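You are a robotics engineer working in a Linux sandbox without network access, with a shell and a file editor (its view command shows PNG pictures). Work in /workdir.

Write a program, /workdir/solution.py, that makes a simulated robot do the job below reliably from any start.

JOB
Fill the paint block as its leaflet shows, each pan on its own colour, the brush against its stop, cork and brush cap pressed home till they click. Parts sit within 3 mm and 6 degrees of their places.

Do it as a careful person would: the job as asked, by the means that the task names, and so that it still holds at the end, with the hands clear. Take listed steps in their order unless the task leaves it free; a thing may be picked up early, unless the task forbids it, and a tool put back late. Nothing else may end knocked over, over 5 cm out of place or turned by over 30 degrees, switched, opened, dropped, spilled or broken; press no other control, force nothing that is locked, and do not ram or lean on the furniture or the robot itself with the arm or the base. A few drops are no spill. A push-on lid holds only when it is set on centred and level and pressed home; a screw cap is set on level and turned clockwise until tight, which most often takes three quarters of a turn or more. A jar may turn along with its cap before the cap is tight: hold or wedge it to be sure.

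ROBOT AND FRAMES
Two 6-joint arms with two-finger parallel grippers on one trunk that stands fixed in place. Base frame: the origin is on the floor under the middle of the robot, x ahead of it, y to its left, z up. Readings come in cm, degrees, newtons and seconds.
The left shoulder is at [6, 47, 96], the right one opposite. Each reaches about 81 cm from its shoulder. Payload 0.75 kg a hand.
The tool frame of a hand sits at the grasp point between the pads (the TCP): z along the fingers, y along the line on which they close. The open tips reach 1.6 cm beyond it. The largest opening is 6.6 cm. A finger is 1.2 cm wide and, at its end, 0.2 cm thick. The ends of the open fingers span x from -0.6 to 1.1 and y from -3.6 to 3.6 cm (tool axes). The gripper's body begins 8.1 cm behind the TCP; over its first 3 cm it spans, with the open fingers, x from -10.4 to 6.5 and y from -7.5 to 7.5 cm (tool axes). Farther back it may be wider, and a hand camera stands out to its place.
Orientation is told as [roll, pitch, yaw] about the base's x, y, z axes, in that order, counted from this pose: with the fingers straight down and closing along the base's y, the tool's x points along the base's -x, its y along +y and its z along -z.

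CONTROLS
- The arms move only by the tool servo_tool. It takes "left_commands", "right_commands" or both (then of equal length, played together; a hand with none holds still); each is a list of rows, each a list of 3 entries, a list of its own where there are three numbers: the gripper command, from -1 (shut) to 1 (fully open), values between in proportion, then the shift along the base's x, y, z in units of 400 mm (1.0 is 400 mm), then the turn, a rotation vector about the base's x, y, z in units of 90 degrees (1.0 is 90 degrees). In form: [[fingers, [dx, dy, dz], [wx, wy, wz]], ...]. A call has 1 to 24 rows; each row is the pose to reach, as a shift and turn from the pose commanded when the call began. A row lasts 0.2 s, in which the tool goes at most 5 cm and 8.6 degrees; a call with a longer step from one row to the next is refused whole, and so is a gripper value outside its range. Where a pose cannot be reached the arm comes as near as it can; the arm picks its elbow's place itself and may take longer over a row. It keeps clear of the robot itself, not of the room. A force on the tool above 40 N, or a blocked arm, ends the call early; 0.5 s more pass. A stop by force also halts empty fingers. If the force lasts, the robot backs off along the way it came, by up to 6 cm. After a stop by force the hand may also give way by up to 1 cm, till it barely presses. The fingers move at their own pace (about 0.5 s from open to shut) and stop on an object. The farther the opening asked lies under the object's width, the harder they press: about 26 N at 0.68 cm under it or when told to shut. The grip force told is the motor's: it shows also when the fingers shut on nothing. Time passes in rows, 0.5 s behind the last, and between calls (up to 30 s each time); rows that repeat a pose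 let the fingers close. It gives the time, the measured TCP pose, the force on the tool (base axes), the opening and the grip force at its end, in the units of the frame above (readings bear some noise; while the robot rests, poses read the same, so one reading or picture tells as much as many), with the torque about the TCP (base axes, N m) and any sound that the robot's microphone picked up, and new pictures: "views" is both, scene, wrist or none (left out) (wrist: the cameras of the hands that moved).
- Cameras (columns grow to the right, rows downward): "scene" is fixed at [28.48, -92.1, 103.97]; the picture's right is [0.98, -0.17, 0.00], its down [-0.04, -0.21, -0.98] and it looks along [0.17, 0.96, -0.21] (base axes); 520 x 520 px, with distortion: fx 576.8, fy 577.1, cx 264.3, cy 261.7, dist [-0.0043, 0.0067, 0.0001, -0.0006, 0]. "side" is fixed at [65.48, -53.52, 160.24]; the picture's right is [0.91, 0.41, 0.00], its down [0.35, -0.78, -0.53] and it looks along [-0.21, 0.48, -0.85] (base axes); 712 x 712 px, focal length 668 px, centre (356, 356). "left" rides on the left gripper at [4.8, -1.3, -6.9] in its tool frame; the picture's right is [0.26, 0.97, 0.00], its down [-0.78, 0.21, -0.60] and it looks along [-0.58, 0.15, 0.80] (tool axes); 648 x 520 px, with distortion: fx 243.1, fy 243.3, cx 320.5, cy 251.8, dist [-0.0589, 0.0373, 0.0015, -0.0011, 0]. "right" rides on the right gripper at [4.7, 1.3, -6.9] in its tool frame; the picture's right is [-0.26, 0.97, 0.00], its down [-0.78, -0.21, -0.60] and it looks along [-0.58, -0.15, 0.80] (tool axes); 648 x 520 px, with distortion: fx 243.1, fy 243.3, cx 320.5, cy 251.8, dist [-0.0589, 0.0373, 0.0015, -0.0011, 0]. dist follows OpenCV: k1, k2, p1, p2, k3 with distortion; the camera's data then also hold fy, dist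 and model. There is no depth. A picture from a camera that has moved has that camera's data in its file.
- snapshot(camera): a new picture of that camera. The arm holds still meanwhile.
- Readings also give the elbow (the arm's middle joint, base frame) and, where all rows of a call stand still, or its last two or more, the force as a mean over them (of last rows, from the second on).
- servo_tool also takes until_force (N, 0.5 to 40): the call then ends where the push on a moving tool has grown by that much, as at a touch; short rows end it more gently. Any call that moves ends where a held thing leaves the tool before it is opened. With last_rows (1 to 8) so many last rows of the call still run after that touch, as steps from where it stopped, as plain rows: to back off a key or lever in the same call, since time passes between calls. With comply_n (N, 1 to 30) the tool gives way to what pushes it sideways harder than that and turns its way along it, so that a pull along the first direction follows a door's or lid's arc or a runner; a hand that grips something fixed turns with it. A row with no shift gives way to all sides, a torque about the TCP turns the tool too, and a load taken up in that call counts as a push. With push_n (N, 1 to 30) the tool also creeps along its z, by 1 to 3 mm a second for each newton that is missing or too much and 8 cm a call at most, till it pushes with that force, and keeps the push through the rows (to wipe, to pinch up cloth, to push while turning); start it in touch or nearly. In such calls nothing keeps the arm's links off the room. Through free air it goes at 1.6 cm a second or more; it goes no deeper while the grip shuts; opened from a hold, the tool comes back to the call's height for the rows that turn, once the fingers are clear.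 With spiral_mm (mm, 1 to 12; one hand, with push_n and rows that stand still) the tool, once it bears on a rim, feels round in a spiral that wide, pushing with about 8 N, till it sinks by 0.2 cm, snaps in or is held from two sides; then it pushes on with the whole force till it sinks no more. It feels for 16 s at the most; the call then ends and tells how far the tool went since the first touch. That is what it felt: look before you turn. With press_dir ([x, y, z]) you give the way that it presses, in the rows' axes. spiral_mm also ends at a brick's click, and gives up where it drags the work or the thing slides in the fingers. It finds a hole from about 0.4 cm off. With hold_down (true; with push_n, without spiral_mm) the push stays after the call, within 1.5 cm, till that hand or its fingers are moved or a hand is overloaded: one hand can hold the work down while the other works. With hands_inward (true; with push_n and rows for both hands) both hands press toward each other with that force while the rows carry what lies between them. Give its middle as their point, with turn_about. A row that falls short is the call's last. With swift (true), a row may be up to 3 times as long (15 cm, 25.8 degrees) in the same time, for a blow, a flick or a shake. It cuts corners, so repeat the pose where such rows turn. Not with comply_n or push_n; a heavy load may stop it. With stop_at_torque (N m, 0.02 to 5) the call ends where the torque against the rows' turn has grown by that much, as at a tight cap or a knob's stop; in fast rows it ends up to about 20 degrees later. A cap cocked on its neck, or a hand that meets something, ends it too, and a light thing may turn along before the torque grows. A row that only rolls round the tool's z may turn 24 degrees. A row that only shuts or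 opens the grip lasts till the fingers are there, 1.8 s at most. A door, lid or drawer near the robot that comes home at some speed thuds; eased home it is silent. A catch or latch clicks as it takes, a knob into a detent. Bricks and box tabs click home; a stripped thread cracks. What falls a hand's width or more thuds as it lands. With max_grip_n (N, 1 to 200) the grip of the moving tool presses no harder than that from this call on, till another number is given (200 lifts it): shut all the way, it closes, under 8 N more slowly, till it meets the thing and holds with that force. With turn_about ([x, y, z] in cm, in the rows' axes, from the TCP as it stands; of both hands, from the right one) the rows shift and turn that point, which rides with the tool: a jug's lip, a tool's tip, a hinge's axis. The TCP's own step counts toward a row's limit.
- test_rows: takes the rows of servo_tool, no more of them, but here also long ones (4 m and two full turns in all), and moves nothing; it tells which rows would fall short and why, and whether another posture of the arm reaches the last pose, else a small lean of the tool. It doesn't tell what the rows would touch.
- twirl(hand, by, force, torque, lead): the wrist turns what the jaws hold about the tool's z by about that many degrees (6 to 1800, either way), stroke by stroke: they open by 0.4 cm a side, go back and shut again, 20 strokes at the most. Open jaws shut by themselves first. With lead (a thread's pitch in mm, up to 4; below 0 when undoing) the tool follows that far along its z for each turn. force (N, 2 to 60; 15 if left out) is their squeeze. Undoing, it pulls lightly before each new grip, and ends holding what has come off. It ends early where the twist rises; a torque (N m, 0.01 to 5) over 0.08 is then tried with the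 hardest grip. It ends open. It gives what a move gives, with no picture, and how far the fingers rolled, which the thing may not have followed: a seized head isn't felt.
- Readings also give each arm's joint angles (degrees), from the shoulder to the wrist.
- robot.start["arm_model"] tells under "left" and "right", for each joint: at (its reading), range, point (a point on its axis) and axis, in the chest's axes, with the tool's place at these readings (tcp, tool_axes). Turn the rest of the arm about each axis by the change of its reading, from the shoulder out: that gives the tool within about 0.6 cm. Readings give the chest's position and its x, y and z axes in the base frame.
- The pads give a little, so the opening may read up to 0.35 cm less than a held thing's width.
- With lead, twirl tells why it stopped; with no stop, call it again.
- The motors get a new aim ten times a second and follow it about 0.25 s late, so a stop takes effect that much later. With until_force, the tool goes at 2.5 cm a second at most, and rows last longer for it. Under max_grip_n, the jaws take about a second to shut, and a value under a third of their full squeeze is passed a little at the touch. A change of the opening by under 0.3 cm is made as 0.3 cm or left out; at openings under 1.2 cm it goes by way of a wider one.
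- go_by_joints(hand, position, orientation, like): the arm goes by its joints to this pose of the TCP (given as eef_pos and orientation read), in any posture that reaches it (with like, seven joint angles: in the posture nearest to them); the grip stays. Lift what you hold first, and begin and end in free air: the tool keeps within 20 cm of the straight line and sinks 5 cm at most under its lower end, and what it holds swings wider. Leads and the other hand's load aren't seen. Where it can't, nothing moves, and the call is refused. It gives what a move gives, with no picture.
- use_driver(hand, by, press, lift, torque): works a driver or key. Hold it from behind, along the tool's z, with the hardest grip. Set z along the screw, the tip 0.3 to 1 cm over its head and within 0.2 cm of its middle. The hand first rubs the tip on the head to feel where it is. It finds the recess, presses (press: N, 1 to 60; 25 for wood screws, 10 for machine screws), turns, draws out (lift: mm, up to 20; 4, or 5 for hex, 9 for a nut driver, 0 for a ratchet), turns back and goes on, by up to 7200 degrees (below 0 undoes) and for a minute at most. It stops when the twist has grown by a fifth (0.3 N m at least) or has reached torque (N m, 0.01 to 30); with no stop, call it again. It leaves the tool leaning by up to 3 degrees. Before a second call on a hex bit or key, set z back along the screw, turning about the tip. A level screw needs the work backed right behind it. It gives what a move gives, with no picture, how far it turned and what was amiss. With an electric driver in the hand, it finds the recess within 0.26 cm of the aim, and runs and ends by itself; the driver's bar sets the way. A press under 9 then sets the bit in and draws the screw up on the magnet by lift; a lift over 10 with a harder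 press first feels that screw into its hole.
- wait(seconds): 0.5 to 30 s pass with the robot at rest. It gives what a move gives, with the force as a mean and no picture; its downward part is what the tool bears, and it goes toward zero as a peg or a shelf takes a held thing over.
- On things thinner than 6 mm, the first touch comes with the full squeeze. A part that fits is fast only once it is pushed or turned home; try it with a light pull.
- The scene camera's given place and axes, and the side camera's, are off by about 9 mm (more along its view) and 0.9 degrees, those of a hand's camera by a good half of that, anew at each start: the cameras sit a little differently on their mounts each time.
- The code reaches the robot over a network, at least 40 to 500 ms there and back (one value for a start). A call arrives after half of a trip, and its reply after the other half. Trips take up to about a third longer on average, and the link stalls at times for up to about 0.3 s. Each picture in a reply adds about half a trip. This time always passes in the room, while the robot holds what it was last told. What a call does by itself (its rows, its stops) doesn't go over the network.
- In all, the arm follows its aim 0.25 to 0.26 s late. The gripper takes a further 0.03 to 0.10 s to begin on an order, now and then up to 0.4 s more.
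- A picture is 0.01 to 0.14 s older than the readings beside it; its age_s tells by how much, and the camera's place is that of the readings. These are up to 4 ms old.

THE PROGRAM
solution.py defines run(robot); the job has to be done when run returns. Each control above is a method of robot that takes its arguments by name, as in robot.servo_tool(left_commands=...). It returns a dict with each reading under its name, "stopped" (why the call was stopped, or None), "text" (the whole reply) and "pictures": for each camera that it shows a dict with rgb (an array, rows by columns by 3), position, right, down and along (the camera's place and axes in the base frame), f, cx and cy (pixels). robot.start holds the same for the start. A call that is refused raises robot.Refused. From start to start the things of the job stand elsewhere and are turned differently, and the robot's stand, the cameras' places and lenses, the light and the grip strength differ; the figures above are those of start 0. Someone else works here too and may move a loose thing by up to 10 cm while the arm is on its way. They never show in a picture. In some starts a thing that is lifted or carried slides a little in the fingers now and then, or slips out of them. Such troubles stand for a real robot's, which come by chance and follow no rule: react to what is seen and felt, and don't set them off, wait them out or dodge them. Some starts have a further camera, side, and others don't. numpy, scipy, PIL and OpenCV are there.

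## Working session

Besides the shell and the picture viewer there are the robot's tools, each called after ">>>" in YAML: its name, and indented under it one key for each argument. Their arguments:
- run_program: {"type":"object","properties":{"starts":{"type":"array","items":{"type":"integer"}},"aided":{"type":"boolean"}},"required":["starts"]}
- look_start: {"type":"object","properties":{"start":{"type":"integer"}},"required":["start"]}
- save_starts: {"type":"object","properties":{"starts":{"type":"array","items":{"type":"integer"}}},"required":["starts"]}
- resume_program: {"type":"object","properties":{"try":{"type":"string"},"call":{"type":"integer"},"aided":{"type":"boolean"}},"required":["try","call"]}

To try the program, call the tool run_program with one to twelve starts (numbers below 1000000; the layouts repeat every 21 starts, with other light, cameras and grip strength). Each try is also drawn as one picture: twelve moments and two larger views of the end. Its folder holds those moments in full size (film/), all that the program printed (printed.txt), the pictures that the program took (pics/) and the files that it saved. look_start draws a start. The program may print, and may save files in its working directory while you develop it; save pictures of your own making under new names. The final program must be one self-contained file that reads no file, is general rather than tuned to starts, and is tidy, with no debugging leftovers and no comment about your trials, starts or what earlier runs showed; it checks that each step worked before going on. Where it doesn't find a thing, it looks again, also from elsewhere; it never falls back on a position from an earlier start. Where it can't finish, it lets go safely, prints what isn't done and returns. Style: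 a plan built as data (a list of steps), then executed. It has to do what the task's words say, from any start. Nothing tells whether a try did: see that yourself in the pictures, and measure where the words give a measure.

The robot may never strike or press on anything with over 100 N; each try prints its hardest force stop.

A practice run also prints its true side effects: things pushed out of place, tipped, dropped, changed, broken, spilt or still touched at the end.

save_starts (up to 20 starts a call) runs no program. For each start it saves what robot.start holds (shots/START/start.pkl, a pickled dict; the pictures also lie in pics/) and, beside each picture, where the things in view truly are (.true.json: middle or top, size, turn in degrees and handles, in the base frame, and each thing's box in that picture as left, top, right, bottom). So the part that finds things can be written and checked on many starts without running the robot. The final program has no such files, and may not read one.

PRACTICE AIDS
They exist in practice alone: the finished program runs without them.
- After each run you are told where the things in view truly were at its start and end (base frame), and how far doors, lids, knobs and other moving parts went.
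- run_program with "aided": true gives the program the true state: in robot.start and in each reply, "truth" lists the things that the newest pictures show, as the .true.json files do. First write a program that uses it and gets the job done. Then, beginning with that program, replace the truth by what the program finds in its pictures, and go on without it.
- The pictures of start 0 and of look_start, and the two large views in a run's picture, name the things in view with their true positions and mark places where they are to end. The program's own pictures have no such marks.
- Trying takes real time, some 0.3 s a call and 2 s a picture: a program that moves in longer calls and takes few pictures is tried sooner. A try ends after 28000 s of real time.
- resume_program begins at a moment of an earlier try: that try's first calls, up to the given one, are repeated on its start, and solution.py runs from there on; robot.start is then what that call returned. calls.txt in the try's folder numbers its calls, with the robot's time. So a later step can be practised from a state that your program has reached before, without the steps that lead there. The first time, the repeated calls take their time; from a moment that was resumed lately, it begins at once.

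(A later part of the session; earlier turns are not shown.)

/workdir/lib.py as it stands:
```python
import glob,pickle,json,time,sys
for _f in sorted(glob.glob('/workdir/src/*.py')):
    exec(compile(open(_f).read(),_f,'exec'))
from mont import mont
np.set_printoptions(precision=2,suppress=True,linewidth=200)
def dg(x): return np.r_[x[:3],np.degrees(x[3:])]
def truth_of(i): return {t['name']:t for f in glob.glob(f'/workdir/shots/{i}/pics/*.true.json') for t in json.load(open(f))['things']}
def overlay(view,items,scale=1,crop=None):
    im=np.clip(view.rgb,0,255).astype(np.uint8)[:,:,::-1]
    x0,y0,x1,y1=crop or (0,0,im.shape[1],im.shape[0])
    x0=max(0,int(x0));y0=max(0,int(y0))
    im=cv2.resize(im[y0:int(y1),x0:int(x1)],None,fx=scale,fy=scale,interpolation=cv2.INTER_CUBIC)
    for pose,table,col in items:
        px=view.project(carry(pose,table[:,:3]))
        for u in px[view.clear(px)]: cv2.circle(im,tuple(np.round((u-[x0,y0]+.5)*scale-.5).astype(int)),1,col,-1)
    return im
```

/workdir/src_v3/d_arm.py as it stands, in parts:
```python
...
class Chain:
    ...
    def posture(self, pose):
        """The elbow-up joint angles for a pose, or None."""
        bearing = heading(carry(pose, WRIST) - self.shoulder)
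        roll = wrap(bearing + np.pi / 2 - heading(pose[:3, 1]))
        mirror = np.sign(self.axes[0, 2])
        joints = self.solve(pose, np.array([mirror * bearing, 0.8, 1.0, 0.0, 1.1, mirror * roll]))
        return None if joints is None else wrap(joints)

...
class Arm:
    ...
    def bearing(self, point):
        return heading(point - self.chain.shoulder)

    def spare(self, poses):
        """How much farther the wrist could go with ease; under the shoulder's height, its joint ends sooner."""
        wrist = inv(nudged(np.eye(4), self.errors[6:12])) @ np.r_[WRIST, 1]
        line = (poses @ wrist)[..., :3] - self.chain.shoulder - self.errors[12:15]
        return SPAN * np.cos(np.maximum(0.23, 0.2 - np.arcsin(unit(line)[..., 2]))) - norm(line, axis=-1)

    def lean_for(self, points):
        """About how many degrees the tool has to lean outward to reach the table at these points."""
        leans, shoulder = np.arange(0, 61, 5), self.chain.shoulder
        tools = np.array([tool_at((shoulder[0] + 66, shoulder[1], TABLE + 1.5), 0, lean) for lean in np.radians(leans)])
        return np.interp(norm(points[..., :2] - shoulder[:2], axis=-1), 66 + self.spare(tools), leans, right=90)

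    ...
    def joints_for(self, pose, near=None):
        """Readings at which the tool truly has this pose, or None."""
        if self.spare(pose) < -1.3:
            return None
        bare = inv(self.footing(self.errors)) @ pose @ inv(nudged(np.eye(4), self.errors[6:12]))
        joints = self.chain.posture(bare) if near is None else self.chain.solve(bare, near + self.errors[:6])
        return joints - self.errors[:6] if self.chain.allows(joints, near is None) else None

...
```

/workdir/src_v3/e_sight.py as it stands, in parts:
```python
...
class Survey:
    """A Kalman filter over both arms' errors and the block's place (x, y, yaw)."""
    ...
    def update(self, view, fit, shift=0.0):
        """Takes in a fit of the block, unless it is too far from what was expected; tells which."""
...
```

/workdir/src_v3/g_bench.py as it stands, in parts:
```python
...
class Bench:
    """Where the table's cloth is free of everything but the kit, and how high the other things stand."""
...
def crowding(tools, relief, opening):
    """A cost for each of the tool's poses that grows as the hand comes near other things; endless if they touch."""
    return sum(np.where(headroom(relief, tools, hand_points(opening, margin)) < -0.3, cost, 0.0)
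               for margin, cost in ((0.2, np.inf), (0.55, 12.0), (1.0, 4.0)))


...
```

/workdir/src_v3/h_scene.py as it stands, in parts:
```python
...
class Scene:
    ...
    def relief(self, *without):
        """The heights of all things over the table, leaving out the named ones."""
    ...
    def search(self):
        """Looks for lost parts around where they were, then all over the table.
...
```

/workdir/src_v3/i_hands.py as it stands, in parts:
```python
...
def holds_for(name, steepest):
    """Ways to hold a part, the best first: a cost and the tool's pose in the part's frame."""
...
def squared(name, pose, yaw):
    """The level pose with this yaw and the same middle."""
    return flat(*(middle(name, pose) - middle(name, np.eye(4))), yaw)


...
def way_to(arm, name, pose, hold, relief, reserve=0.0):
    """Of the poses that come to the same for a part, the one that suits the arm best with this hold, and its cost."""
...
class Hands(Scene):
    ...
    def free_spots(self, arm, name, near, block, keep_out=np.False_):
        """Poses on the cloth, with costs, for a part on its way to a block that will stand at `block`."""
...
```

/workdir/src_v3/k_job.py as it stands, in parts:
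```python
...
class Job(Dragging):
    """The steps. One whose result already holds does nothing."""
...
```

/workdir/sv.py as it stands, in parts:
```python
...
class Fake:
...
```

```bash
cd /workdir && grep -v "   block " runs/031_start52/dev.txt | grep -v "==" | sed -n 1,40p | cut -c1-330; cat > smap.py <<'E'
from sv import *
import sys
def load(run,i):
    place,loose,bd,err,start=pickle.load(open(f'runs/{run}_start{i}/state.pkl','rb'))
    j=Job(Fake(start));j.survey=Survey(j.arms,place);j.loose=dict(loose);j.bench=Bench.__new__(Bench);j.bench.__dict__.update(bd)
    for a,e in zip(j.arms,err):a.errors=e
    return j
def draw(j,f='a.png'):
    r=j.relief();im=np.dstack([np.clip(r*60,0,255)]*3).astype(np.uint8);im[j.bench.clutter&(j.bench.leaflet==0)]=(0,0,200);im[(r==0)&j.bench.cloth]=(120,60,0)
    cv2.imwrite(f,cv2.resize(im[::-1,::-1],None,fx=2,fy=2,interpolation=0))
if __name__=='__main__':draw(load(sys.argv[1],int(sys.argv[2])))
E
python smap.py 031 52
```

```text
[18]    update refused [ 56.77 -16.46 -90.21]
[18] TROUBLE the block has moved ['act', 'look_over', 'learn_from']
[37] block [ 59.96 -16.57 -90.73] front 36.75 {'red': [42.5, -15.6], 'orange': [63.0, 8.8], 'yellow': [49.8, 2.5], 'blue': [56.1, 2.3], 'purple': [48.7, 16.4], 'pink': [63.3, -0.7], 'black': [56.8, 13.4], 'brown': [44.9, 9.7], 'green': [43.5, -5.8], 'dish': [54.9, -41.4], 'pot': [53.6, -33.6], 'cork': [63.3, -31.4], 'brush': [42
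[37] route [[60.0, -16.6, -90.7], [60.0, -16.6, -90.7], [46.2, 2.0, -90.7]] ['blue', 'red', 'brown', 'green', 'pink', 'yellow']
[37] pick red right at [ 42.51 -15.59  73.93] lean 9 swerve 0
[39]    sight red 0.99 0.97 [ 42.5  -15.72  73.95] [-0.01 -0.11  0.03  0.26 -0.39 -0.  ]
[42]    picked True 2.65 [-0.01  0.   -0.06  0.09  0.07 -0.11]
[43]    feel red 0.98 [ 0.03  0.    0.01  0.04 -0.4  -0.  ]
[46]    sight red 1.00 0.97 [ 40.88 -34.1   73.98] [ 0.02 -0.05 -0.03  0.27 -0.04  0.  ]
[46]    put down
[46] route [[60.0, -16.6, -90.7], [60.0, -16.6, -90.7], [46.2, -2.0, -90.7]] ['blue', 'brown', 'green', 'pink', 'yellow']
[46] pick brown left at [44.93  9.67 73.91] lean 9 swerve 0
[48]    sight brown 1.00 0.99 [44.68  9.41 73.92] [-0.24 -0.25  0.    0.18 -0.23 -0.  ]
[51]    picked True 2.65 [-0.05  0.   -0.12  0.08 -0.18 -0.11]
[52]    feel brown 1.00 [ 0.02 -0.01  0.   -0.02 -0.72 -0.  ]
[55]    sight brown 1.00 1.00 [45.04 12.42 73.94] [ 0.01 -0.07  0.01  0.03  0.07  0.  ]
[55]    put down
[55] route [[59.8, -16.6, -90.2], [59.8, -16.6, -90.2], [46.2, -2.0, -90.2]] ['blue', 'green', 'pink', 'yellow']
[55] pick green right at [43.51 -5.8  73.89] lean 9 swerve 0
[57]    sight green 1.00 0.98 [43.43 -5.55 73.95] [-0.08  0.24  0.06 -0.38 -0.28  0.  ]
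[60]    picked True 2.65 [-0.01  0.   -0.03 -0.2  -0.13 -0.08]
[61]    feel green 0.98 [ 0.03 -0.01 -0.03 -0.52  0.01  0.  ]
[64]    sight green 1.00 1.00 [ 47.49 -34.46  73.96] [-0.01 -0.06 -0.02 -0.27 -0.05 -0.  ]
[64]    put down
[64] route [[59.9, -16.5, -90.8], [59.9, -16.5, -90.8], [46.2, -2.0, -90.8]] ['blue', 'pink', 'yellow']
[64] pick yellow left at [49.79  2.52 73.91] lean 12 swerve 0
[66]    sight yellow 0.95 0.65 [49.71  2.36 73.94] [-0.08 -0.15  0.03  1.11  0.21 -0.  ]
[69]    picked True 2.65 [-0.05  0.   -0.12 -0.04 -0.03  0.23]
[70]    feel yellow 0.97 [-0.12 -0.   -0.01 -0.   -0.28  0.  ]
[73]    sight yellow 0.98 0.66 [40.83 15.69 73.98] [ 0.01 -0.1   0.02  0.15  0.29 -0.  ]
[73]    put down
[73] route [[59.8, -16.7, -90.0], [59.8, -16.7, -90.0], [46.2, -2.0, -90.0]] ['blue', 'pink']
[73] pick blue left at [56.08  2.3  73.93] lean 24 swerve 0
[74]    sight blue 0.99 0.97 [55.81  2.28 74.01] [-0.27 -0.01  0.08  0.21 -0.35 -0.  ]
[77]    picked True 2.65 [-0.12  0.   -0.22  0.11 -0.06 -0.04]
[78]    feel blue 1.00 [-0.04 -0.02 -0.03 -0.1   0.21 -0.  ]
[81]    sight blue 1.00 1.00 [51.86 12.19 73.97] [ 0.05 -0.08  0.02 -0.06 -0.04  0.  ]
[81]    put down
[81] route [[59.8, -16.5, -90.5], [59.8, -16.5, -90.5], [46.2, -2.0, -90.5]] ['pink']
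[81] TROUBLE the pink is out of reach ['act', 'draw_block_near', 'set_aside']
```

View /workdir/a.png

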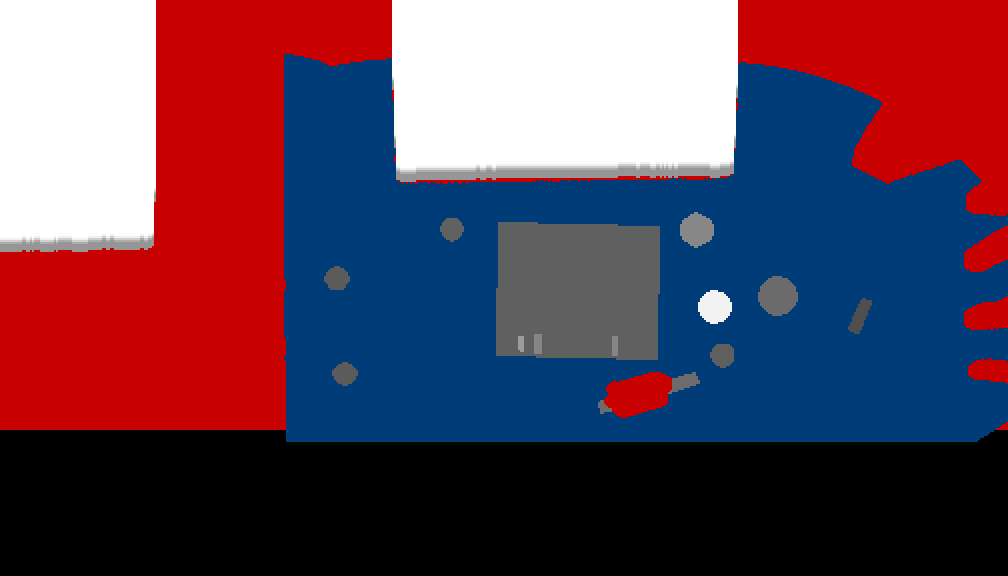

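```bash
cd /workdir && cat > u1.py <<'E'
from smap import *
j=load('031',52);p=j.loose['pink'][:3,3];print(p,[a.errors[12:15] for a in j.arms],[np.degrees(a.errors[:6]) for a in j.arms])
relief=j.relief('pink')
for arm in j.arms:
    print(arm.side,arm.lean_for(p),[ (round(c,1),s[:2,3]) for c,s in j.free_spots(arm,'pink',p,j.block)])
    spot=next(j.free_spots(arm,'pink',p,j.block))[1]
    for lean,hold in holds_for('pink',54)[6:]:
        angles=np.arange(-20,21,10);poses=np.array([squared('pink',j.loose['pink'],arm.bearing(p)+a) for a in np.radians(angles)]);T=poses@hold
        print(lean,'spare',arm.spare(T),'crowd',crowding(T,relief,4.4),[int(arm.joints_for(t) is not None) for t in T],'there',way_to(arm,'pink',spot,hold,relief,.5)[0], np.degrees(arm.chain.posture(T[2])).round() if arm.chain.posture(T[2]) is not None else None)
E
python u1.py; grep -h "pick pink" runs/0{24,25,26,29}_start{73,94,115}/dev.txt 2>/dev/null
```

```text
[63.21 -0.66 74.01] [array([ 0.16, -0.41, -0.21]), array([-0.15,  0.41, -0.01])] [array([ 1.46,  0.33, -0.03, -6.8 , -0.23,  0.46]), array([-1.12,  0.3 ,  0.01,  3.47, -1.7 ,  1.73])]
left 90.0 [(np.float64(5.7), array([44.5 ,  2.75])), (np.float64(6.6), array([41.25,  0.25])), (np.float64(6.9), array([41.  ,  4.75])), (np.float64(9.9), array([45.  , -1.25])), (np.float64(10.4), array([40.5 , -3.75])), (np.float64(12.0), array([49., -1.]))]
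27 spare [-6.33 -5.85 -5.7  -5.86 -6.35] crowd [0. 0. 0. 0. 0.] [0, 0, 0, 0, 0] there 0.0 None
30 spare [-5.42 -4.89 -4.71 -4.9  -5.44] crowd [0. 0. 0. 0. 0.] [0, 0, 0, 0, 0] there 0.0 None
33 spare [-4.68 -4.09 -3.89 -4.1  -4.7 ] crowd [0. 0. 0. 0. 0.] [0, 0, 0, 0, 0] there 0.0 None
36 spare [-4.   -3.35 -3.14 -3.36 -4.02] crowd [0. 0. 0. 0. 0.] [0, 0, 0, 0, 0] there 3.0 None
39 spare [-3.39 -2.68 -2.45 -2.69 -3.4 ] crowd [0. 0. 0. 0. 0.] [0, 0, 0, 0, 0] there 3.0 None
42 spare [-2.84 -2.08 -1.83 -2.09 -2.85] crowd [0. 0. 0. 0. 0.] [0, 0, 0, 0, 0] there 3.0 [40. 79. 20. -0. 39. -0.]
45 spare [-2.37 -1.57 -1.29 -1.57 -2.38] crowd [0. 0. 0. 0. 0.] [0, 0, 0, 0, 0] there 3.0 [40. 74. 31. -0. 30. -0.]
48 spare [-1.99 -1.13 -0.84 -1.14 -1.99] crowd [0. 0. 0. 0. 0.] [0, 0, 0, 0, 0] there 3.0 [40. 72. 38. -0. 22. -0.]
51 spare [-1.69 -0.79 -0.48 -0.79 -1.69] crowd [0. 0. 0. 0. 0.] [0, 0, 1, 0, 0] there 1.5 [40. 70. 43. -0. 16. -0.]
54 spare [-1.48 -0.54 -0.22 -0.54 -1.48] crowd [0. 0. 0. 0. 0.] [0, 1, 0, 1, 0] there 1.5 [40. 69. 46. -0. 10. -0.]
right 90.0 [(np.float64(5.6), array([44.75, -3.25])), (np.float64(6.2), array([43.5 , -7.25])), (np.float64(6.5), array([41.5 , -0.75])), (np.float64(6.8), array([ 43.25, -11.25])), (np.float64(7.4), array([ 43.25, -15.25])), (np.float64(8.9), array([48.75, -2.25]))]
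27 spare [-5.61 -5.14 -5.   -5.19 -5.7 ] crowd [0. 0. 0. 0. 0.] [0, 0, 0, 0, 0] there 0.0 None
30 spare [-4.72 -4.2  -4.03 -4.24 -4.81] crowd [0. 0. 0. 0. 0.] [0, 0, 0, 0, 0] there 0.0 None
33 spare [-3.97 -3.39 -3.21 -3.44 -4.07] crowd [0. 0. 0. 0. 0.] [0, 0, 0, 0, 0] there 0.0 None
36 spare [-3.29 -2.65 -2.46 -2.71 -3.39] crowd [0. 0. 0. 0. 0.] [0, 0, 0, 0, 0] there 3.0 None
39 spare [-2.67 -1.98 -1.77 -2.04 -2.78] crowd [0. 0. 0. 0. 0.] [0, 0, 0, 0, 0] there 3.0 [39. 78. 20.  0. 43. -0.]
42 spare [-2.13 -1.39 -1.16 -1.45 -2.24] crowd [0. 0. 0. 0. 0.] [0, 0, 0, 0, 0] there 3.0 [39. 73. 32.  0. 33. -0.]
45 spare [-1.67 -0.87 -0.63 -0.94 -1.78] crowd [0. 0. 0. 0. 0.] [0, 0, 0, 0, 0] there 3.0 [39. 71. 39.  0. 26. -0.]
48 spare [-1.29 -0.45 -0.18 -0.51 -1.41] crowd [0. 0. 0. 0. 0.] [0, 0, 1, 0, 0] there 1.5 [39. 69. 44.  0. 19. -0.]
51 spare [-1.   -0.11  0.16 -0.18 -1.12] crowd [0. 4. 4. 0. 0.] [0, 1, 0, 1, 0] there 1.5 [39. 68. 48.  0. 13. -0.]
54 spare [-0.8   0.12  0.41  0.05 -0.93] crowd [16. 16. 16. 16. 16.] [0, 0, 0, 1, 0] there 1.5 [39. 67. 51.  0.  8. -0.]
[54] pick pink right at [63.05 -0.81 73.99] lean 48 swerve 0
[134] pick pink right at [ 59.41 -35.73  74.01] lean 30 swerve -20
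[54] pick pink right at [63.05 -0.7  73.91] lean 48 swerve 0
[136] pick pink right at [ 59.49 -34.98  73.87] lean 30 swerve -20
[54] pick pink right at [63.02 -0.75 74.  ] lean 48 swerve 0
[135] pick pink right at [ 58.89 -35.82  73.96] lean 30 swerve -30
```

```bash
cd /workdir && python - <<'E'
import glob,re
for f in sorted(glob.glob('runs/0[123]*_start*/dev.txt')):
    L=open(f).read().split('\n');last=None;pk=None
    for k,l in enumerate(L):
        m=re.search(r'\] pick (.*?) (left|right) at (.*)',l)
        if m:last=m.group(1);pl=l
        if 'picked' in l:pk=l
        if 'TROUBLE' in l and ('stopped in row' in l and 'left the tool' in l or 'has slipped' in l):
            print(f.split('/')[1],last,re.search(r'row \d+|slipped',l).group(0),l.split("[")[-1][:60],'|',pl.split('lean')[1],'|',pk.split('True')[-1][:30])
n=0;big=[]
for f in sorted(glob.glob('runs/02[4569]_start*/dev.txt')):
    for l in open(f):
        m=re.search(r'feel (\w+) (\S+) \[(.*)\]',l)
        if m and float(m.group(2))>.75:
            v=list(map(float,m.group(3).split()));n+=1
            if max(map(abs,v[:3]))>.3 or max(map(abs,v[3:]))>8:big.append((f.split('/')[1],m.group(1),v))
print(n,len(big));[print(b) for b in big[:40]]
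E
```

```text
017_start30 cap row 12 'act', 'cap_brush', 'bring', 'travel', '_follow', 'follow'] |  5 swerve -156 |  1.2 [-0.15  0.    0.11  0.15 
018_start3 dish row 12 'act', 'seat', 'insert', 'bring', 'travel', '_follow', 'foll |  9 swerve 0 |  4.68 [-0.03  0.   -0.09  0.03
019_start5 cap row 6 'act', 'cap_brush', 'bring', 'travel', '_follow', 'follow'] |  0 swerve -2 |  1.22 [ 0.03  0.    0.03 -0.23
020_start48 dish row 6 'act', 'draw_block_near', 'set_aside', 'g', 'put_down', 'tra |  9 swerve 0 |  4.67 [ 0.06  0.   -0.05  0.02
022_start51 dish row 14 'act', 'seat', 'insert', 'bring', 'travel', '_follow', 'foll |  9 swerve 0 |  4.62 [-0.03  0.    0.05  0.11
022_start53 cap row 4 'act', 'thread', 'g', 'face_bristles', 'move', '_follow', 'f |  0 swerve -67 |  1.2 [-0.09  0.   -0.21 -0.45 
023_start53 dish row 13 'act', 'seat', 'insert', 'bring', 'travel', '_dropper', '_fo |  9 swerve 0 |  4.67 [-0.03  0.   -0.05 -0.08
023_start62 cap row 7 'act', 'thread', 'bring', 'travel', '_dropper', '_follow', ' |  0 swerve -151 |  1.22 [-0.08  0.    0.05  0.08
023_start67 dish row 10 'act', 'seat', 'insert', 'bring', 'travel', '_dropper', '_fo |  9 swerve 0 |  4.75 [ 0.05  0.   -0.07 -0.06
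025_start84 dish row 7 'act', 'seat', 'insert', 'bring', 'travel', '_follow', 'foll |  9 swerve 0 |  4.59 [-0.02  0.   -0.05  0.1 
025_start84 cap row 6 'act', 'thread', 'bring', 'travel', '_follow', 'follow'] |  0 swerve -56 |  1.2 [0.04 0.   0.07 0.29 0.13
025_start86 pot row 6 'act', 'draw_block_near', 'set_aside', 'g', 'put_down', 'tra |  12 swerve 0 |  3.85 [ 0.02  0.   -0.05  0.03
026_start101 dish row 5 'act', 'draw_block_near', 'set_aside', 'g', 'put_down', 'tra |  9 swerve 0 |  4.59 [ 0.02  0.   -0.01 -0.06
026_start104 pot row 5 'act', 'seat', 'insert', 'bring', 'travel', '_follow', 'foll |  12 swerve 0 |  3.84 [-0.05  0.   -0.1   0.07
027_start43 green row 7 'act', 'top_step', 'find_lost', '_turn_up', 'turn_up', 'lift |  9 swerve 0 |  2.66 [ 0.11  0.    0.06  0.08
031_start48 cap row 6 'act', 'thread', 'bring', 'travel', '_dropper', '_follow', ' |  0 swerve -159 |  1.2 [ 0.09  0.   -0.02 -0.09 
031_start50 cap row 18 'act', 'thread', 'bring', 'travel', '_dropper', '_follow', ' |  0 swerve -37 |  1.21 [-0.01  0.   -0.03  0.17
841 13
('024_start73', 'pot', [-0.51, 0.03, 0.6, 0.6, 18.42, -0.07])
('024_start73', 'pot', [-0.62, 0.03, 0.23, 0.66, -1.18, 0.1])
('024_start73', 'pot', [0.06, 0.03, 0.34, 0.7, -1.03, 0.1])
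('024_start73', 'pot', [0.67, 0.04, -0.11, 0.73, -0.41, 0.11])
('024_start73', 'pot', [1.25, 0.05, 0.62, 0.83, -20.26, 0.31])
('025_start86', 'pot', [-0.75, 0.01, 0.15, 0.16, 19.08, -0.06])
('025_start86', 'pot', [-0.67, 0.02, 0.67, 0.2, 18.28, -0.05])
('025_start86', 'pot', [-0.65, 0.01, -0.12, 0.05, -0.92, 0.01])
('025_start86', 'pot', [-0.6, 0.01, 0.46, 0.1, -1.27, 0.03])
('025_start86', 'pot', [-0.02, 0.0, -0.58, 0.04, -0.44, 0.01])
('025_start86', 'pot', [0.07, 0.01, 0.58, 0.05, -1.07, 0.01])
('025_start86', 'pot', [0.71, 0.0, 0.11, 0.06, -0.7, 0.01])
('029_start106', 'green', [0.37, 0.0, -0.02, -0.43, -1.42, -0.0])
```

```bash
cd /workdir && ls && wc -l src/*.py && diff -r src src_v3 && echo same && cat src/i_hands.py
```

```text
a.png
b.png
base.py
build.py
c.png
dev.py
dev.txt
dev_log.py
e1.py
e10.py
e11.py
e2.py
e3.py
e4.py
e5.py
e6.py
e7.py
e8.py
e9.py
ed.py
g1.py
g2.py
g3.py
g4.py
g5.py
g6.py
g7.py
g8.py
judge.py
kshow.py
kv.py
lib.py
m1.py
m2.py
m3.py
m4.py
m5.py
m6.py
m7.py
m8.py
maps.py
mont.py
my
o1.txt
o2.txt
pics
q1.py
q10.py
q11.py
q12.py
q13.py
q14.py
q15.py
q16.py
q17.py
q18.py
q19.py
q2.py
q20.py
q21.py
q22.py
q23.py
q24.py
q3.py
q4.py
q5.py
q6.py
q7.py
q8.py
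q9.py
rp.py
runs
shots
smap.py
solution.py
solution_030.py
src
src_v0
src_v1
src_v2
src_v3
start0
sv.py
t1.py
t10.py
t11.py
t2.py
t3.py
t4.py
t5.py
t5b.py
t6.py
t7.py
t8.py
t9.py
u1.py
v1.py
v2.py
v3.py
v4.py
v5.py
v6.py
v7.py
w1.py
w2.py
w3.py
w3_src.py
w4.py
w5.py
w6.py
w7.py
w8.py
x1.py
x2.py
x3.py
x4.py
x5.py
x6.py
x7.py
x_cap.py
x_drop.py
x_top.py
xcommon.py
    91 src/a_geometry.py
    47 src/b_kit.py
   312 src/c_vision.py
   253 src/d_arm.py
    86 src/e_sight.py
   242 src/f_finding.py
    72 src/fb_fallen.py
    98 src/g_bench.py
   319 src/h_scene.py
   326 src/i_hands.py
   143 src/j_block.py
   280 src/k_job.py
    46 src/l_run.py
  2315 total
same
# ---------------------------------------------------------------- picking up and putting down

GRIP_HEIGHTS = dict({name: 0.95 for name in PAINT}, dish=1.0, pot=1.1, cork=1.35)   # of the tips over a part's foot
# Where along a rod it is held, the hand's bearing, and its best lean in degrees.
ROD_GRIPS = {"brush": (-0.6, np.pi, 15), CAPPED: (-0.6, np.pi, 15), "cap": (1.45, 0.0, 0)}
STEEPEST = 33                                           # the tool's greatest lean at a well, degrees
LANDINGS = {0: 0, 12: 4, 25: 12, 90: 70}                # the cost of letting go of a fallen part at each tilt
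TIPPING_ROOM = 2.3                                      # the reach that it takes to tip a part into its well


def diameter(name):
    return 2 * SIZES[name][0]


def spans(arm, name):
    """Whether the shut fingers stand as far apart as they do on this part."""
    return abs(arm.reading("grip_width") + 0.13 - diameter(name)) < 0.35


def open_for(name):
    return min(diameter(name) + 1.6, OPEN)


def holds_for(name, steepest):
    """Ways to hold a part, the best first: a cost and the tool's pose in the part's frame."""
    if name in RODS:
        x, bearing, best = ROD_GRIPS[name]
        return [(abs(lean - best), tool_at((x, 0, -0.38), bearing, np.radians(lean)))
                for lean in sorted(range(-15, steepest, 5), key=lambda lean: abs(lean - best))]
    return [(lean, tool_at(GRIP_HEIGHTS[name] * UP, 0, np.radians(lean))) for lean in range(9, steepest + 1, 3)]


def middle(name, pose):
    return carry(pose, UP * (0 if name in RODS else SIZES[name][1] / 2))


def squared(name, pose, yaw):
    """The level pose with this yaw and the same middle."""
    return flat(*(middle(name, pose) - middle(name, np.eye(4))), yaw)


def slipped(name, held):
    """Poses in the tool's frame to which a held part may have slid or swung, each with how unlikely it is."""
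    depth = 0 if name in RODS else SIZES[name][1] - carry(inv(held), TIP)[2]
    for swung in range(-60, 61, 10) if name in RODS else (-20, 0, 20):
        pivot = frame(turn(LEFT * np.radians(swung)), TIP) @ frame(origin=-TIP)
        for ahead in (-0.7, 0, 0.7):
            for down in np.arange(0, max(depth, 0) + 0.3, 0.6):
                slid = shifted(held, ahead * AHEAD - down * held[:3, 2])
                yield 0.002 * abs(swung) + 0.05 * abs(ahead) + 0.02 * down, pivot @ slid


def slant(tools):
    """A cost for each of the tool's poses that grows with its lean, and with one finger's standing lower."""
    leans = np.degrees(np.arccos(np.clip(-tools[:, 2, 2], -1, 1)))
    return np.where(leans < 54, leans ** 2 / 200 + 150 * tools[:, 2, 1] ** 2, np.inf)


def way_to(arm, name, pose, hold, relief, reserve=0.0):
    """Of the poses that come to the same for a part, the one that suits the arm best with this hold, and its cost."""
    if name in RODS:
        angles = np.arange(-15, 16, 5)
        poses = [squared(name, pose, heading(pose[:3, 0])) @ frame(turn(AHEAD * a)) for a in np.radians(angles)]
    else:
        angles = np.arange(-90, 91, 10)
        poses = [squared(name, pose, arm.bearing(pose[:3, 3]) + a) for a in np.radians(angles)]
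    costs = abs(angles) * (2.0 if name in RODS else 0.15)
    cost, best = cheapest(arm, np.array(poses) @ hold, costs, relief, open_for(name), reserve)
    return cost, None if best is None else poses[best]


class Hands(Scene):
    """Takes parts up, carries them and sets them down."""

    def takers(self, name):
        return [self.right] if name in RODS else self.arms

    def berth(self, name):
        """A part's home, the relief that the hand has to clear there, and the reach that it needs to spare."""
        if name in RODS:
            return self.home(name), self.relief("block", *RODS), 0.0
        return self.home(name), self.relief(name, *["pot"] * (name == "cork")), TIPPING_ROOM

    def grasps(self, arm, name, berth, steepest, reserve):
        """The best grasp that also serves at the berth: cost, arm, the part's pose and the hold on it."""
        relief, best = self.relief(name), (np.inf, arm, None, None)
        for cost, hold in holds_for(name, steepest):
            if cost < best[0]:
                there = way_to(arm, name, berth[0], hold, *berth[1:])[0]
                if there < np.inf:
                    here, pose = way_to(arm, name, self.loose[name], hold, relief, reserve)
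                    best = min(best, (cost + there + here, arm, pose, hold), key=lambda grasp: grasp[0])
        return best

    def fetch(self, name):
        """Takes a part in a hold that can also put it home; one that lies badly for that is first set aside."""
        if any(arm.part for arm in self.arms):
            raise Trouble("a hand is not free")
        for _ in range(10):
            self.find_lost()
            if name == "cap" and not self.mouth_known:
                self.find_mouth()
                continue
            berth = self.berth(name)
            cost, arm, pose, hold = min((self.grasps(arm, name, berth, STEEPEST, 0.2) for arm in self.takers(name)),
                                        key=lambda grasp: grasp[0] + 3 * grasp[1].parked)
            if cost == np.inf:
                self.set_aside(name, self.block)
            elif self.pick(arm, name, pose, hold):
                return arm
        raise Trouble(f"the {name} can't be taken in a way that serves")

    def find_lost(self):
        """Finds the lost parts, and stands up those that have fallen over."""
        for _ in range(6):
            toppled = self.search()
            if toppled is None:
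                return
            self.turn_up(*toppled)
        raise Trouble("a fallen part doesn't come upright")

    def turnings(self, arm, name, pose):
        """Ways to take a fallen part across its middle and set it down better: cost, arm, hold and both poses."""
        relief, opening = self.relief(), open_for(name)
        starts = np.array([pose @ flat(0, 0, 0, spin) for spin in np.radians(range(0, 360, 15))])
        spots = [spot[:3, 3] for _, spot in self.free_spots(arm, name, arm.chain.shoulder, self.block)]
        ways = list(product(spots, range(0, 360, 30), LANDINGS, (1, -1)))
        ends = np.array([resting(name, spot, arm.bearing(spot) + np.radians(side), sign * np.radians(tipped))
                         for spot, side, tipped, sign in ways])
        # If it has to lie on its side once more, its top had best point toward the arm.
        costs = np.array([LANDINGS[tipped] + 25 * (tipped == 90) * sign * np.cos(np.radians(side))
                          for _, side, tipped, sign in ways])
        for lean in np.radians(range(-180, 180, 5)) if ways else ():
            hold = tool_at(UP * (1.5 if name == "cork" else SIZES[name][1] / 2), 0, lean) @ flat(0, 0, 0.3)
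            here, start = cheapest(arm, starts @ hold, slant(starts @ hold), relief, opening)
            if here < np.inf:
                there, end = cheapest(arm, ends @ hold, costs + slant(ends @ hold), relief, opening, 0.5)
                if there < np.inf:
                    yield here + there, arm, hold, starts[start], ends[end]

    def turn_up(self, name, pose):
        """Brings a fallen part upright, or as much nearer to that as one hold allows."""
        self.lost[name] = pose
        options = [option for arm in self.arms for option in self.turnings(arm, name, pose)]
        if not options:
            self.bench.clutter &= norm(MAP - self.floor_under(middle(name, pose)), axis=-1) > 5
            raise Trouble(f"the fallen {name} is out of reach")
        _, arm, hold, start, end = min(options, key=lambda option: option[0])
        arm.width = open_for(name)
        self.travel(arm, shifted(start @ hold, UP * (SIZES[name][0] + 2.5)))
        arm.descend(start @ hold, SIZES[name][0])
        arm.grip(0)
        if not spans(arm, name):
            raise Trouble(f"the fallen {name} is not between the fingers")
        hold = inv(start) @ arm.pose
        arm.lift(6)
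        self.travel(arm, shifted(end @ hold, UP * 6))
        arm.move(shifted(end @ hold, UP * 1.0), 0.8)
        arm.move(shifted(end @ hold, UP * -0.15), 0.3, free=False)
        self.lost[name] = end
        arm.grip(open_for(name))
        arm.lift(SIZES[name][1] + 1)

    def find_mouth(self):
        """Looks at an end of the cap from the front; the mouth is the dark one."""
        arm, pose = self.right, self.loose["cap"]
        ways = [(end, side, lean) for end in (0, 180) for side in (-30, -15, 0, 15, 30) for lean in (25, 35)]
        tools = np.array([tool_at(pose[:3, 3], heading(pose[:3, 0]) + np.radians(end + side), np.radians(lean))
                          @ frame(origin=(1.0, 0, -4.5)) for end, side, lean in ways])
        best = cheapest(arm, tools, abs(np.array(ways) - (0, 0, 35)) @ (0, 1, 1), self.relief() + 1, OPEN)[1]
        if best is None:
            return self.set_aside("cap", self.block)
        arm.width = OPEN
        self.travel(arm, tools[best], look=True)
        view = self.look(arm)
        self.sight(view, "cap")
        now = self.loose.get("cap")
        if now is not None and norm(gap(pose, now)[:3]) < 1.5 and abs(now[:3, 0] @ pose[:3, 0]) > 0.95:
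            if (view.pose[:3, 3] - now[:3, 3]) @ now[:3, 0] > 0:
                now = now @ flat(0, 0, 0, np.pi)
            self.loose["cap"] = now if shows_mouth(view, now) else now @ flat(0, 0, 0, np.pi)
            self.mouth_known = True

    def free_spots(self, arm, name, near, block, keep_out=np.False_):
        """Poses on the cloth, with costs, for a part on its way to a block that will stand at `block`."""
        radius = SIZES[name][1] / 2 + 0.3 if name in RODS else SIZES[name][0]
        room = room_in(self.bench.cloth & (self.relief(name) == 0) & ~keep_out) - radius
        home = (block @ HOMES[name])[:3, 3]
        onward = np.min([np.maximum(each.lean_for(MAP) - 12, 0) + 3 * max(each.lean_for(home) - 18, 0)
                         for each in self.takers(name)], axis=0)
        costs = (onward + 0.5 * arm.lean_for(MAP) + 12 * np.maximum(2.6 - room, 0)
                 + 0.3 * norm(MAP - near, axis=-1) + np.where(room < 1.3, np.inf, 0))
        for _ in range(6):
            if costs.min() < np.inf:
                point = MAP[np.unravel_index(costs.argmin(), costs.shape)] + UP * (0.65 if name in RODS else 0)
                yield costs.min(), flat(*point, arm.bearing(point) + (np.pi if name in BRUSHES else 0))
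                costs[norm(MAP - point, axis=-1) < 4] = np.inf

    def set_aside(self, name, block, keep_out=np.False_):
        """Moves a part to a free spot that is easy to reach."""
        options, point = [], self.loose[name][:3, 3]
        for arm in self.arms:
            for cost, spot in self.free_spots(arm, name, point, block, keep_out) if arm.lean_for(point) < 58 else ():
                grasp = self.grasps(arm, name, (spot, self.relief(name), 0.5), 54, -0.8)
                if grasp[0] < np.inf:
                    options.append((cost + grasp[0], *grasp[1:], spot))
                    break
        if not options:
            self.stuck.add(name)
            raise Trouble(f"the {name} is out of reach")
        _, arm, pose, hold, spot = min(options, key=lambda option: option[0])
        if self.pick(arm, name, pose, hold):
            self.put_down(arm, [spot])

    def sight(self, view, name):
        """Fits a loose part anew in a close picture; one that is not there counts as lost."""
        if name in self.loose:
            pose = self.loose[name]
            fit = fit_seated(view, name, pose) if self.on_block(pose[:3, 3]) else fit_lying(view, name, pose, 1.2)
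            self.loose[name] = fit.world
            if fit.merit < 0.3:
                self.loose[name] = pose
                self.lose(name)
        if self.lost:
            self.recognise([view])

    def pick(self, arm, name, pose, hold):
        """Takes a part that lies at about this pose. Tells False if a last look shows that it lies elsewhere."""
        height = 1.8 if name in RODS else SIZES[name][1]
        arm.width = open_for(name)
        self.travel(arm, shifted(pose @ hold, UP * (height + 1.5)), look=True)
        before = self.loose[name]
        self.sight(self.look(arm), name)
        if self.lost:
            return False
        now = self.loose[name]
        shift = middle(name, now) - middle(name, before)
        yaw = wrap(heading(now[:3, 0]) - heading(before[:3, 0])) if name in RODS else 0.0
        if norm(shift) > 1.2 or abs(yaw) > 0.2:
            return False
        pose = nudged(pose, np.r_[shift, 0, 0, yaw])
        arm.descend(pose @ hold, height - 0.6)
        self.clasp(arm, name, pose)
        return True

    def clasp(self, arm, name, pose):
        """Shuts the fingers on a part that lies between them."""
        arm.grip(0)
        if not spans(arm, name):
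            raise Trouble(f"the {name} is not between the fingers")
        arm.part, arm.held = name, inv(arm.pose) @ pose
        arm.held[1, 3] = 0
        arm.hold = inv(arm.held)
        del self.loose[name]

    def release(self, arm, play):
        """Opens the fingers by so much."""
        name, arm.part = arm.part, None
        self.loose[name] = arm.pose @ arm.held
        arm.grip(diameter(name) + play)

    def feel(self, view):
        """Fits the held part anew, since it may slide or swing in the fingers. Tells whether it still sits well."""
        arm, name = view.arm, view.arm.part
        if not spans(arm, name):
            raise Trouble(f"the {name} has slipped")
        turns, axes = np.array([1.5, 8, 1.5]), view.tool[:3, :3]
        if name in RODS:
            turns, axes = np.array([0.01, 0.7 if name == "cap" else 2, 1.5]), None
        for slips, freedom in (([(0, arm.held)], turns), (slipped(name, arm.held), turns * (4, 2, 1))):
            fits = [(fit_part(view, name, view.tool @ held, [0.4, 0.06, 0.16], freedom, [0.4, 0, 0.4], axes), doubt)
                    for doubt, held in slips]
            fit, doubt = max(fits, key=lambda pair: pair[0].share - pair[1])
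            if fit.share - doubt > (0.72 if name == "cap" else 0.5 if name in RODS else 0.58):
                arm.held = inv(view.tool) @ fit.world
                slip = gap(inv(arm.hold), arm.held)
                return norm(slip[:3]) < 0.9 and norm(slip[3:]) < np.radians(9)
        return False

    def let_go(self, arm):
        """Opens the fingers, lifts them and takes a picture of the part."""
        name = arm.part
        if name in RODS:
            press({arm: np.zeros(3)})
        self.release(arm, 0.9 if name in BRUSHES else 1.3)
        arm.lift(3.5 if name in RODS else SIZES[name][1] + 1, look=True)

    def put_down(self, arm, spots):
        """Sets the held part down on the first of these spots that the hand can get to. A rod may hang aslant."""
        def hold():
            return arm.hold if name in RODS else inv(arm.held)

        name, relief = arm.part, self.relief()
        poses = (way_to(arm, name, spot, hold(), relief, -0.4)[1] for spot in spots)
        pose = next((pose for pose in poses if pose is not None), None)
        if pose is None:
            raise Trouble(f"there is no room to put the {name} down")
        self.travel(arm, shifted(pose @ hold(), UP * (1.2 + DROOP.get(name, 0))), look=True)
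        felt = self.feel(self.look(arm))
        lowest = carry(pose @ hold() @ arm.held, body_points(name))[:, 2].min()
        goal = arm.within_reach(shifted(pose @ hold(), UP * (TABLE - 0.1 - lowest)))
        arm.move(goal, 0.3, free=False)
        if felt and gap(goal, arm.pose)[2] > 0.75:
            self.bench.cloth &= norm(MAP - pose[:3, 3], axis=-1) > 5
            raise Trouble(f"something lies where the {name} was to be put down")
        self.let_go(arm)
        self.sight(self.look(arm), name)

    def empty(self, arm):
        """Sets down what the hand holds, on a free spot near it."""
        if arm.part:
            self.put_down(arm, (spot for _, spot in self.free_spots(arm, arm.part, arm.pose[:3, 3], self.block)))

    def recover(self):
        """After a trouble: frees and lifts the hands, makes sure of the block, and sets down what is still held."""
        busy = [arm for arm in self.arms if not arm.parked]
        for arm in busy:
            if arm.part and not spans(arm, arm.part):
                self.lost[arm.part], arm.part = arm.pose @ arm.held, None
            if not arm.part and arm.width == 0 and arm.reading("grip_width") > 0.5:
                arm.grip(arm.reading("grip_width") + 1.3)
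            arm.lift(2.5)
        if self.loose or self.lost or self.seated:
            arm = max(self.arms, key=lambda arm: (arm.part is not None, arm in busy, arm is self.right))
            self.find_block(arm)
            self.empty(arm)
```

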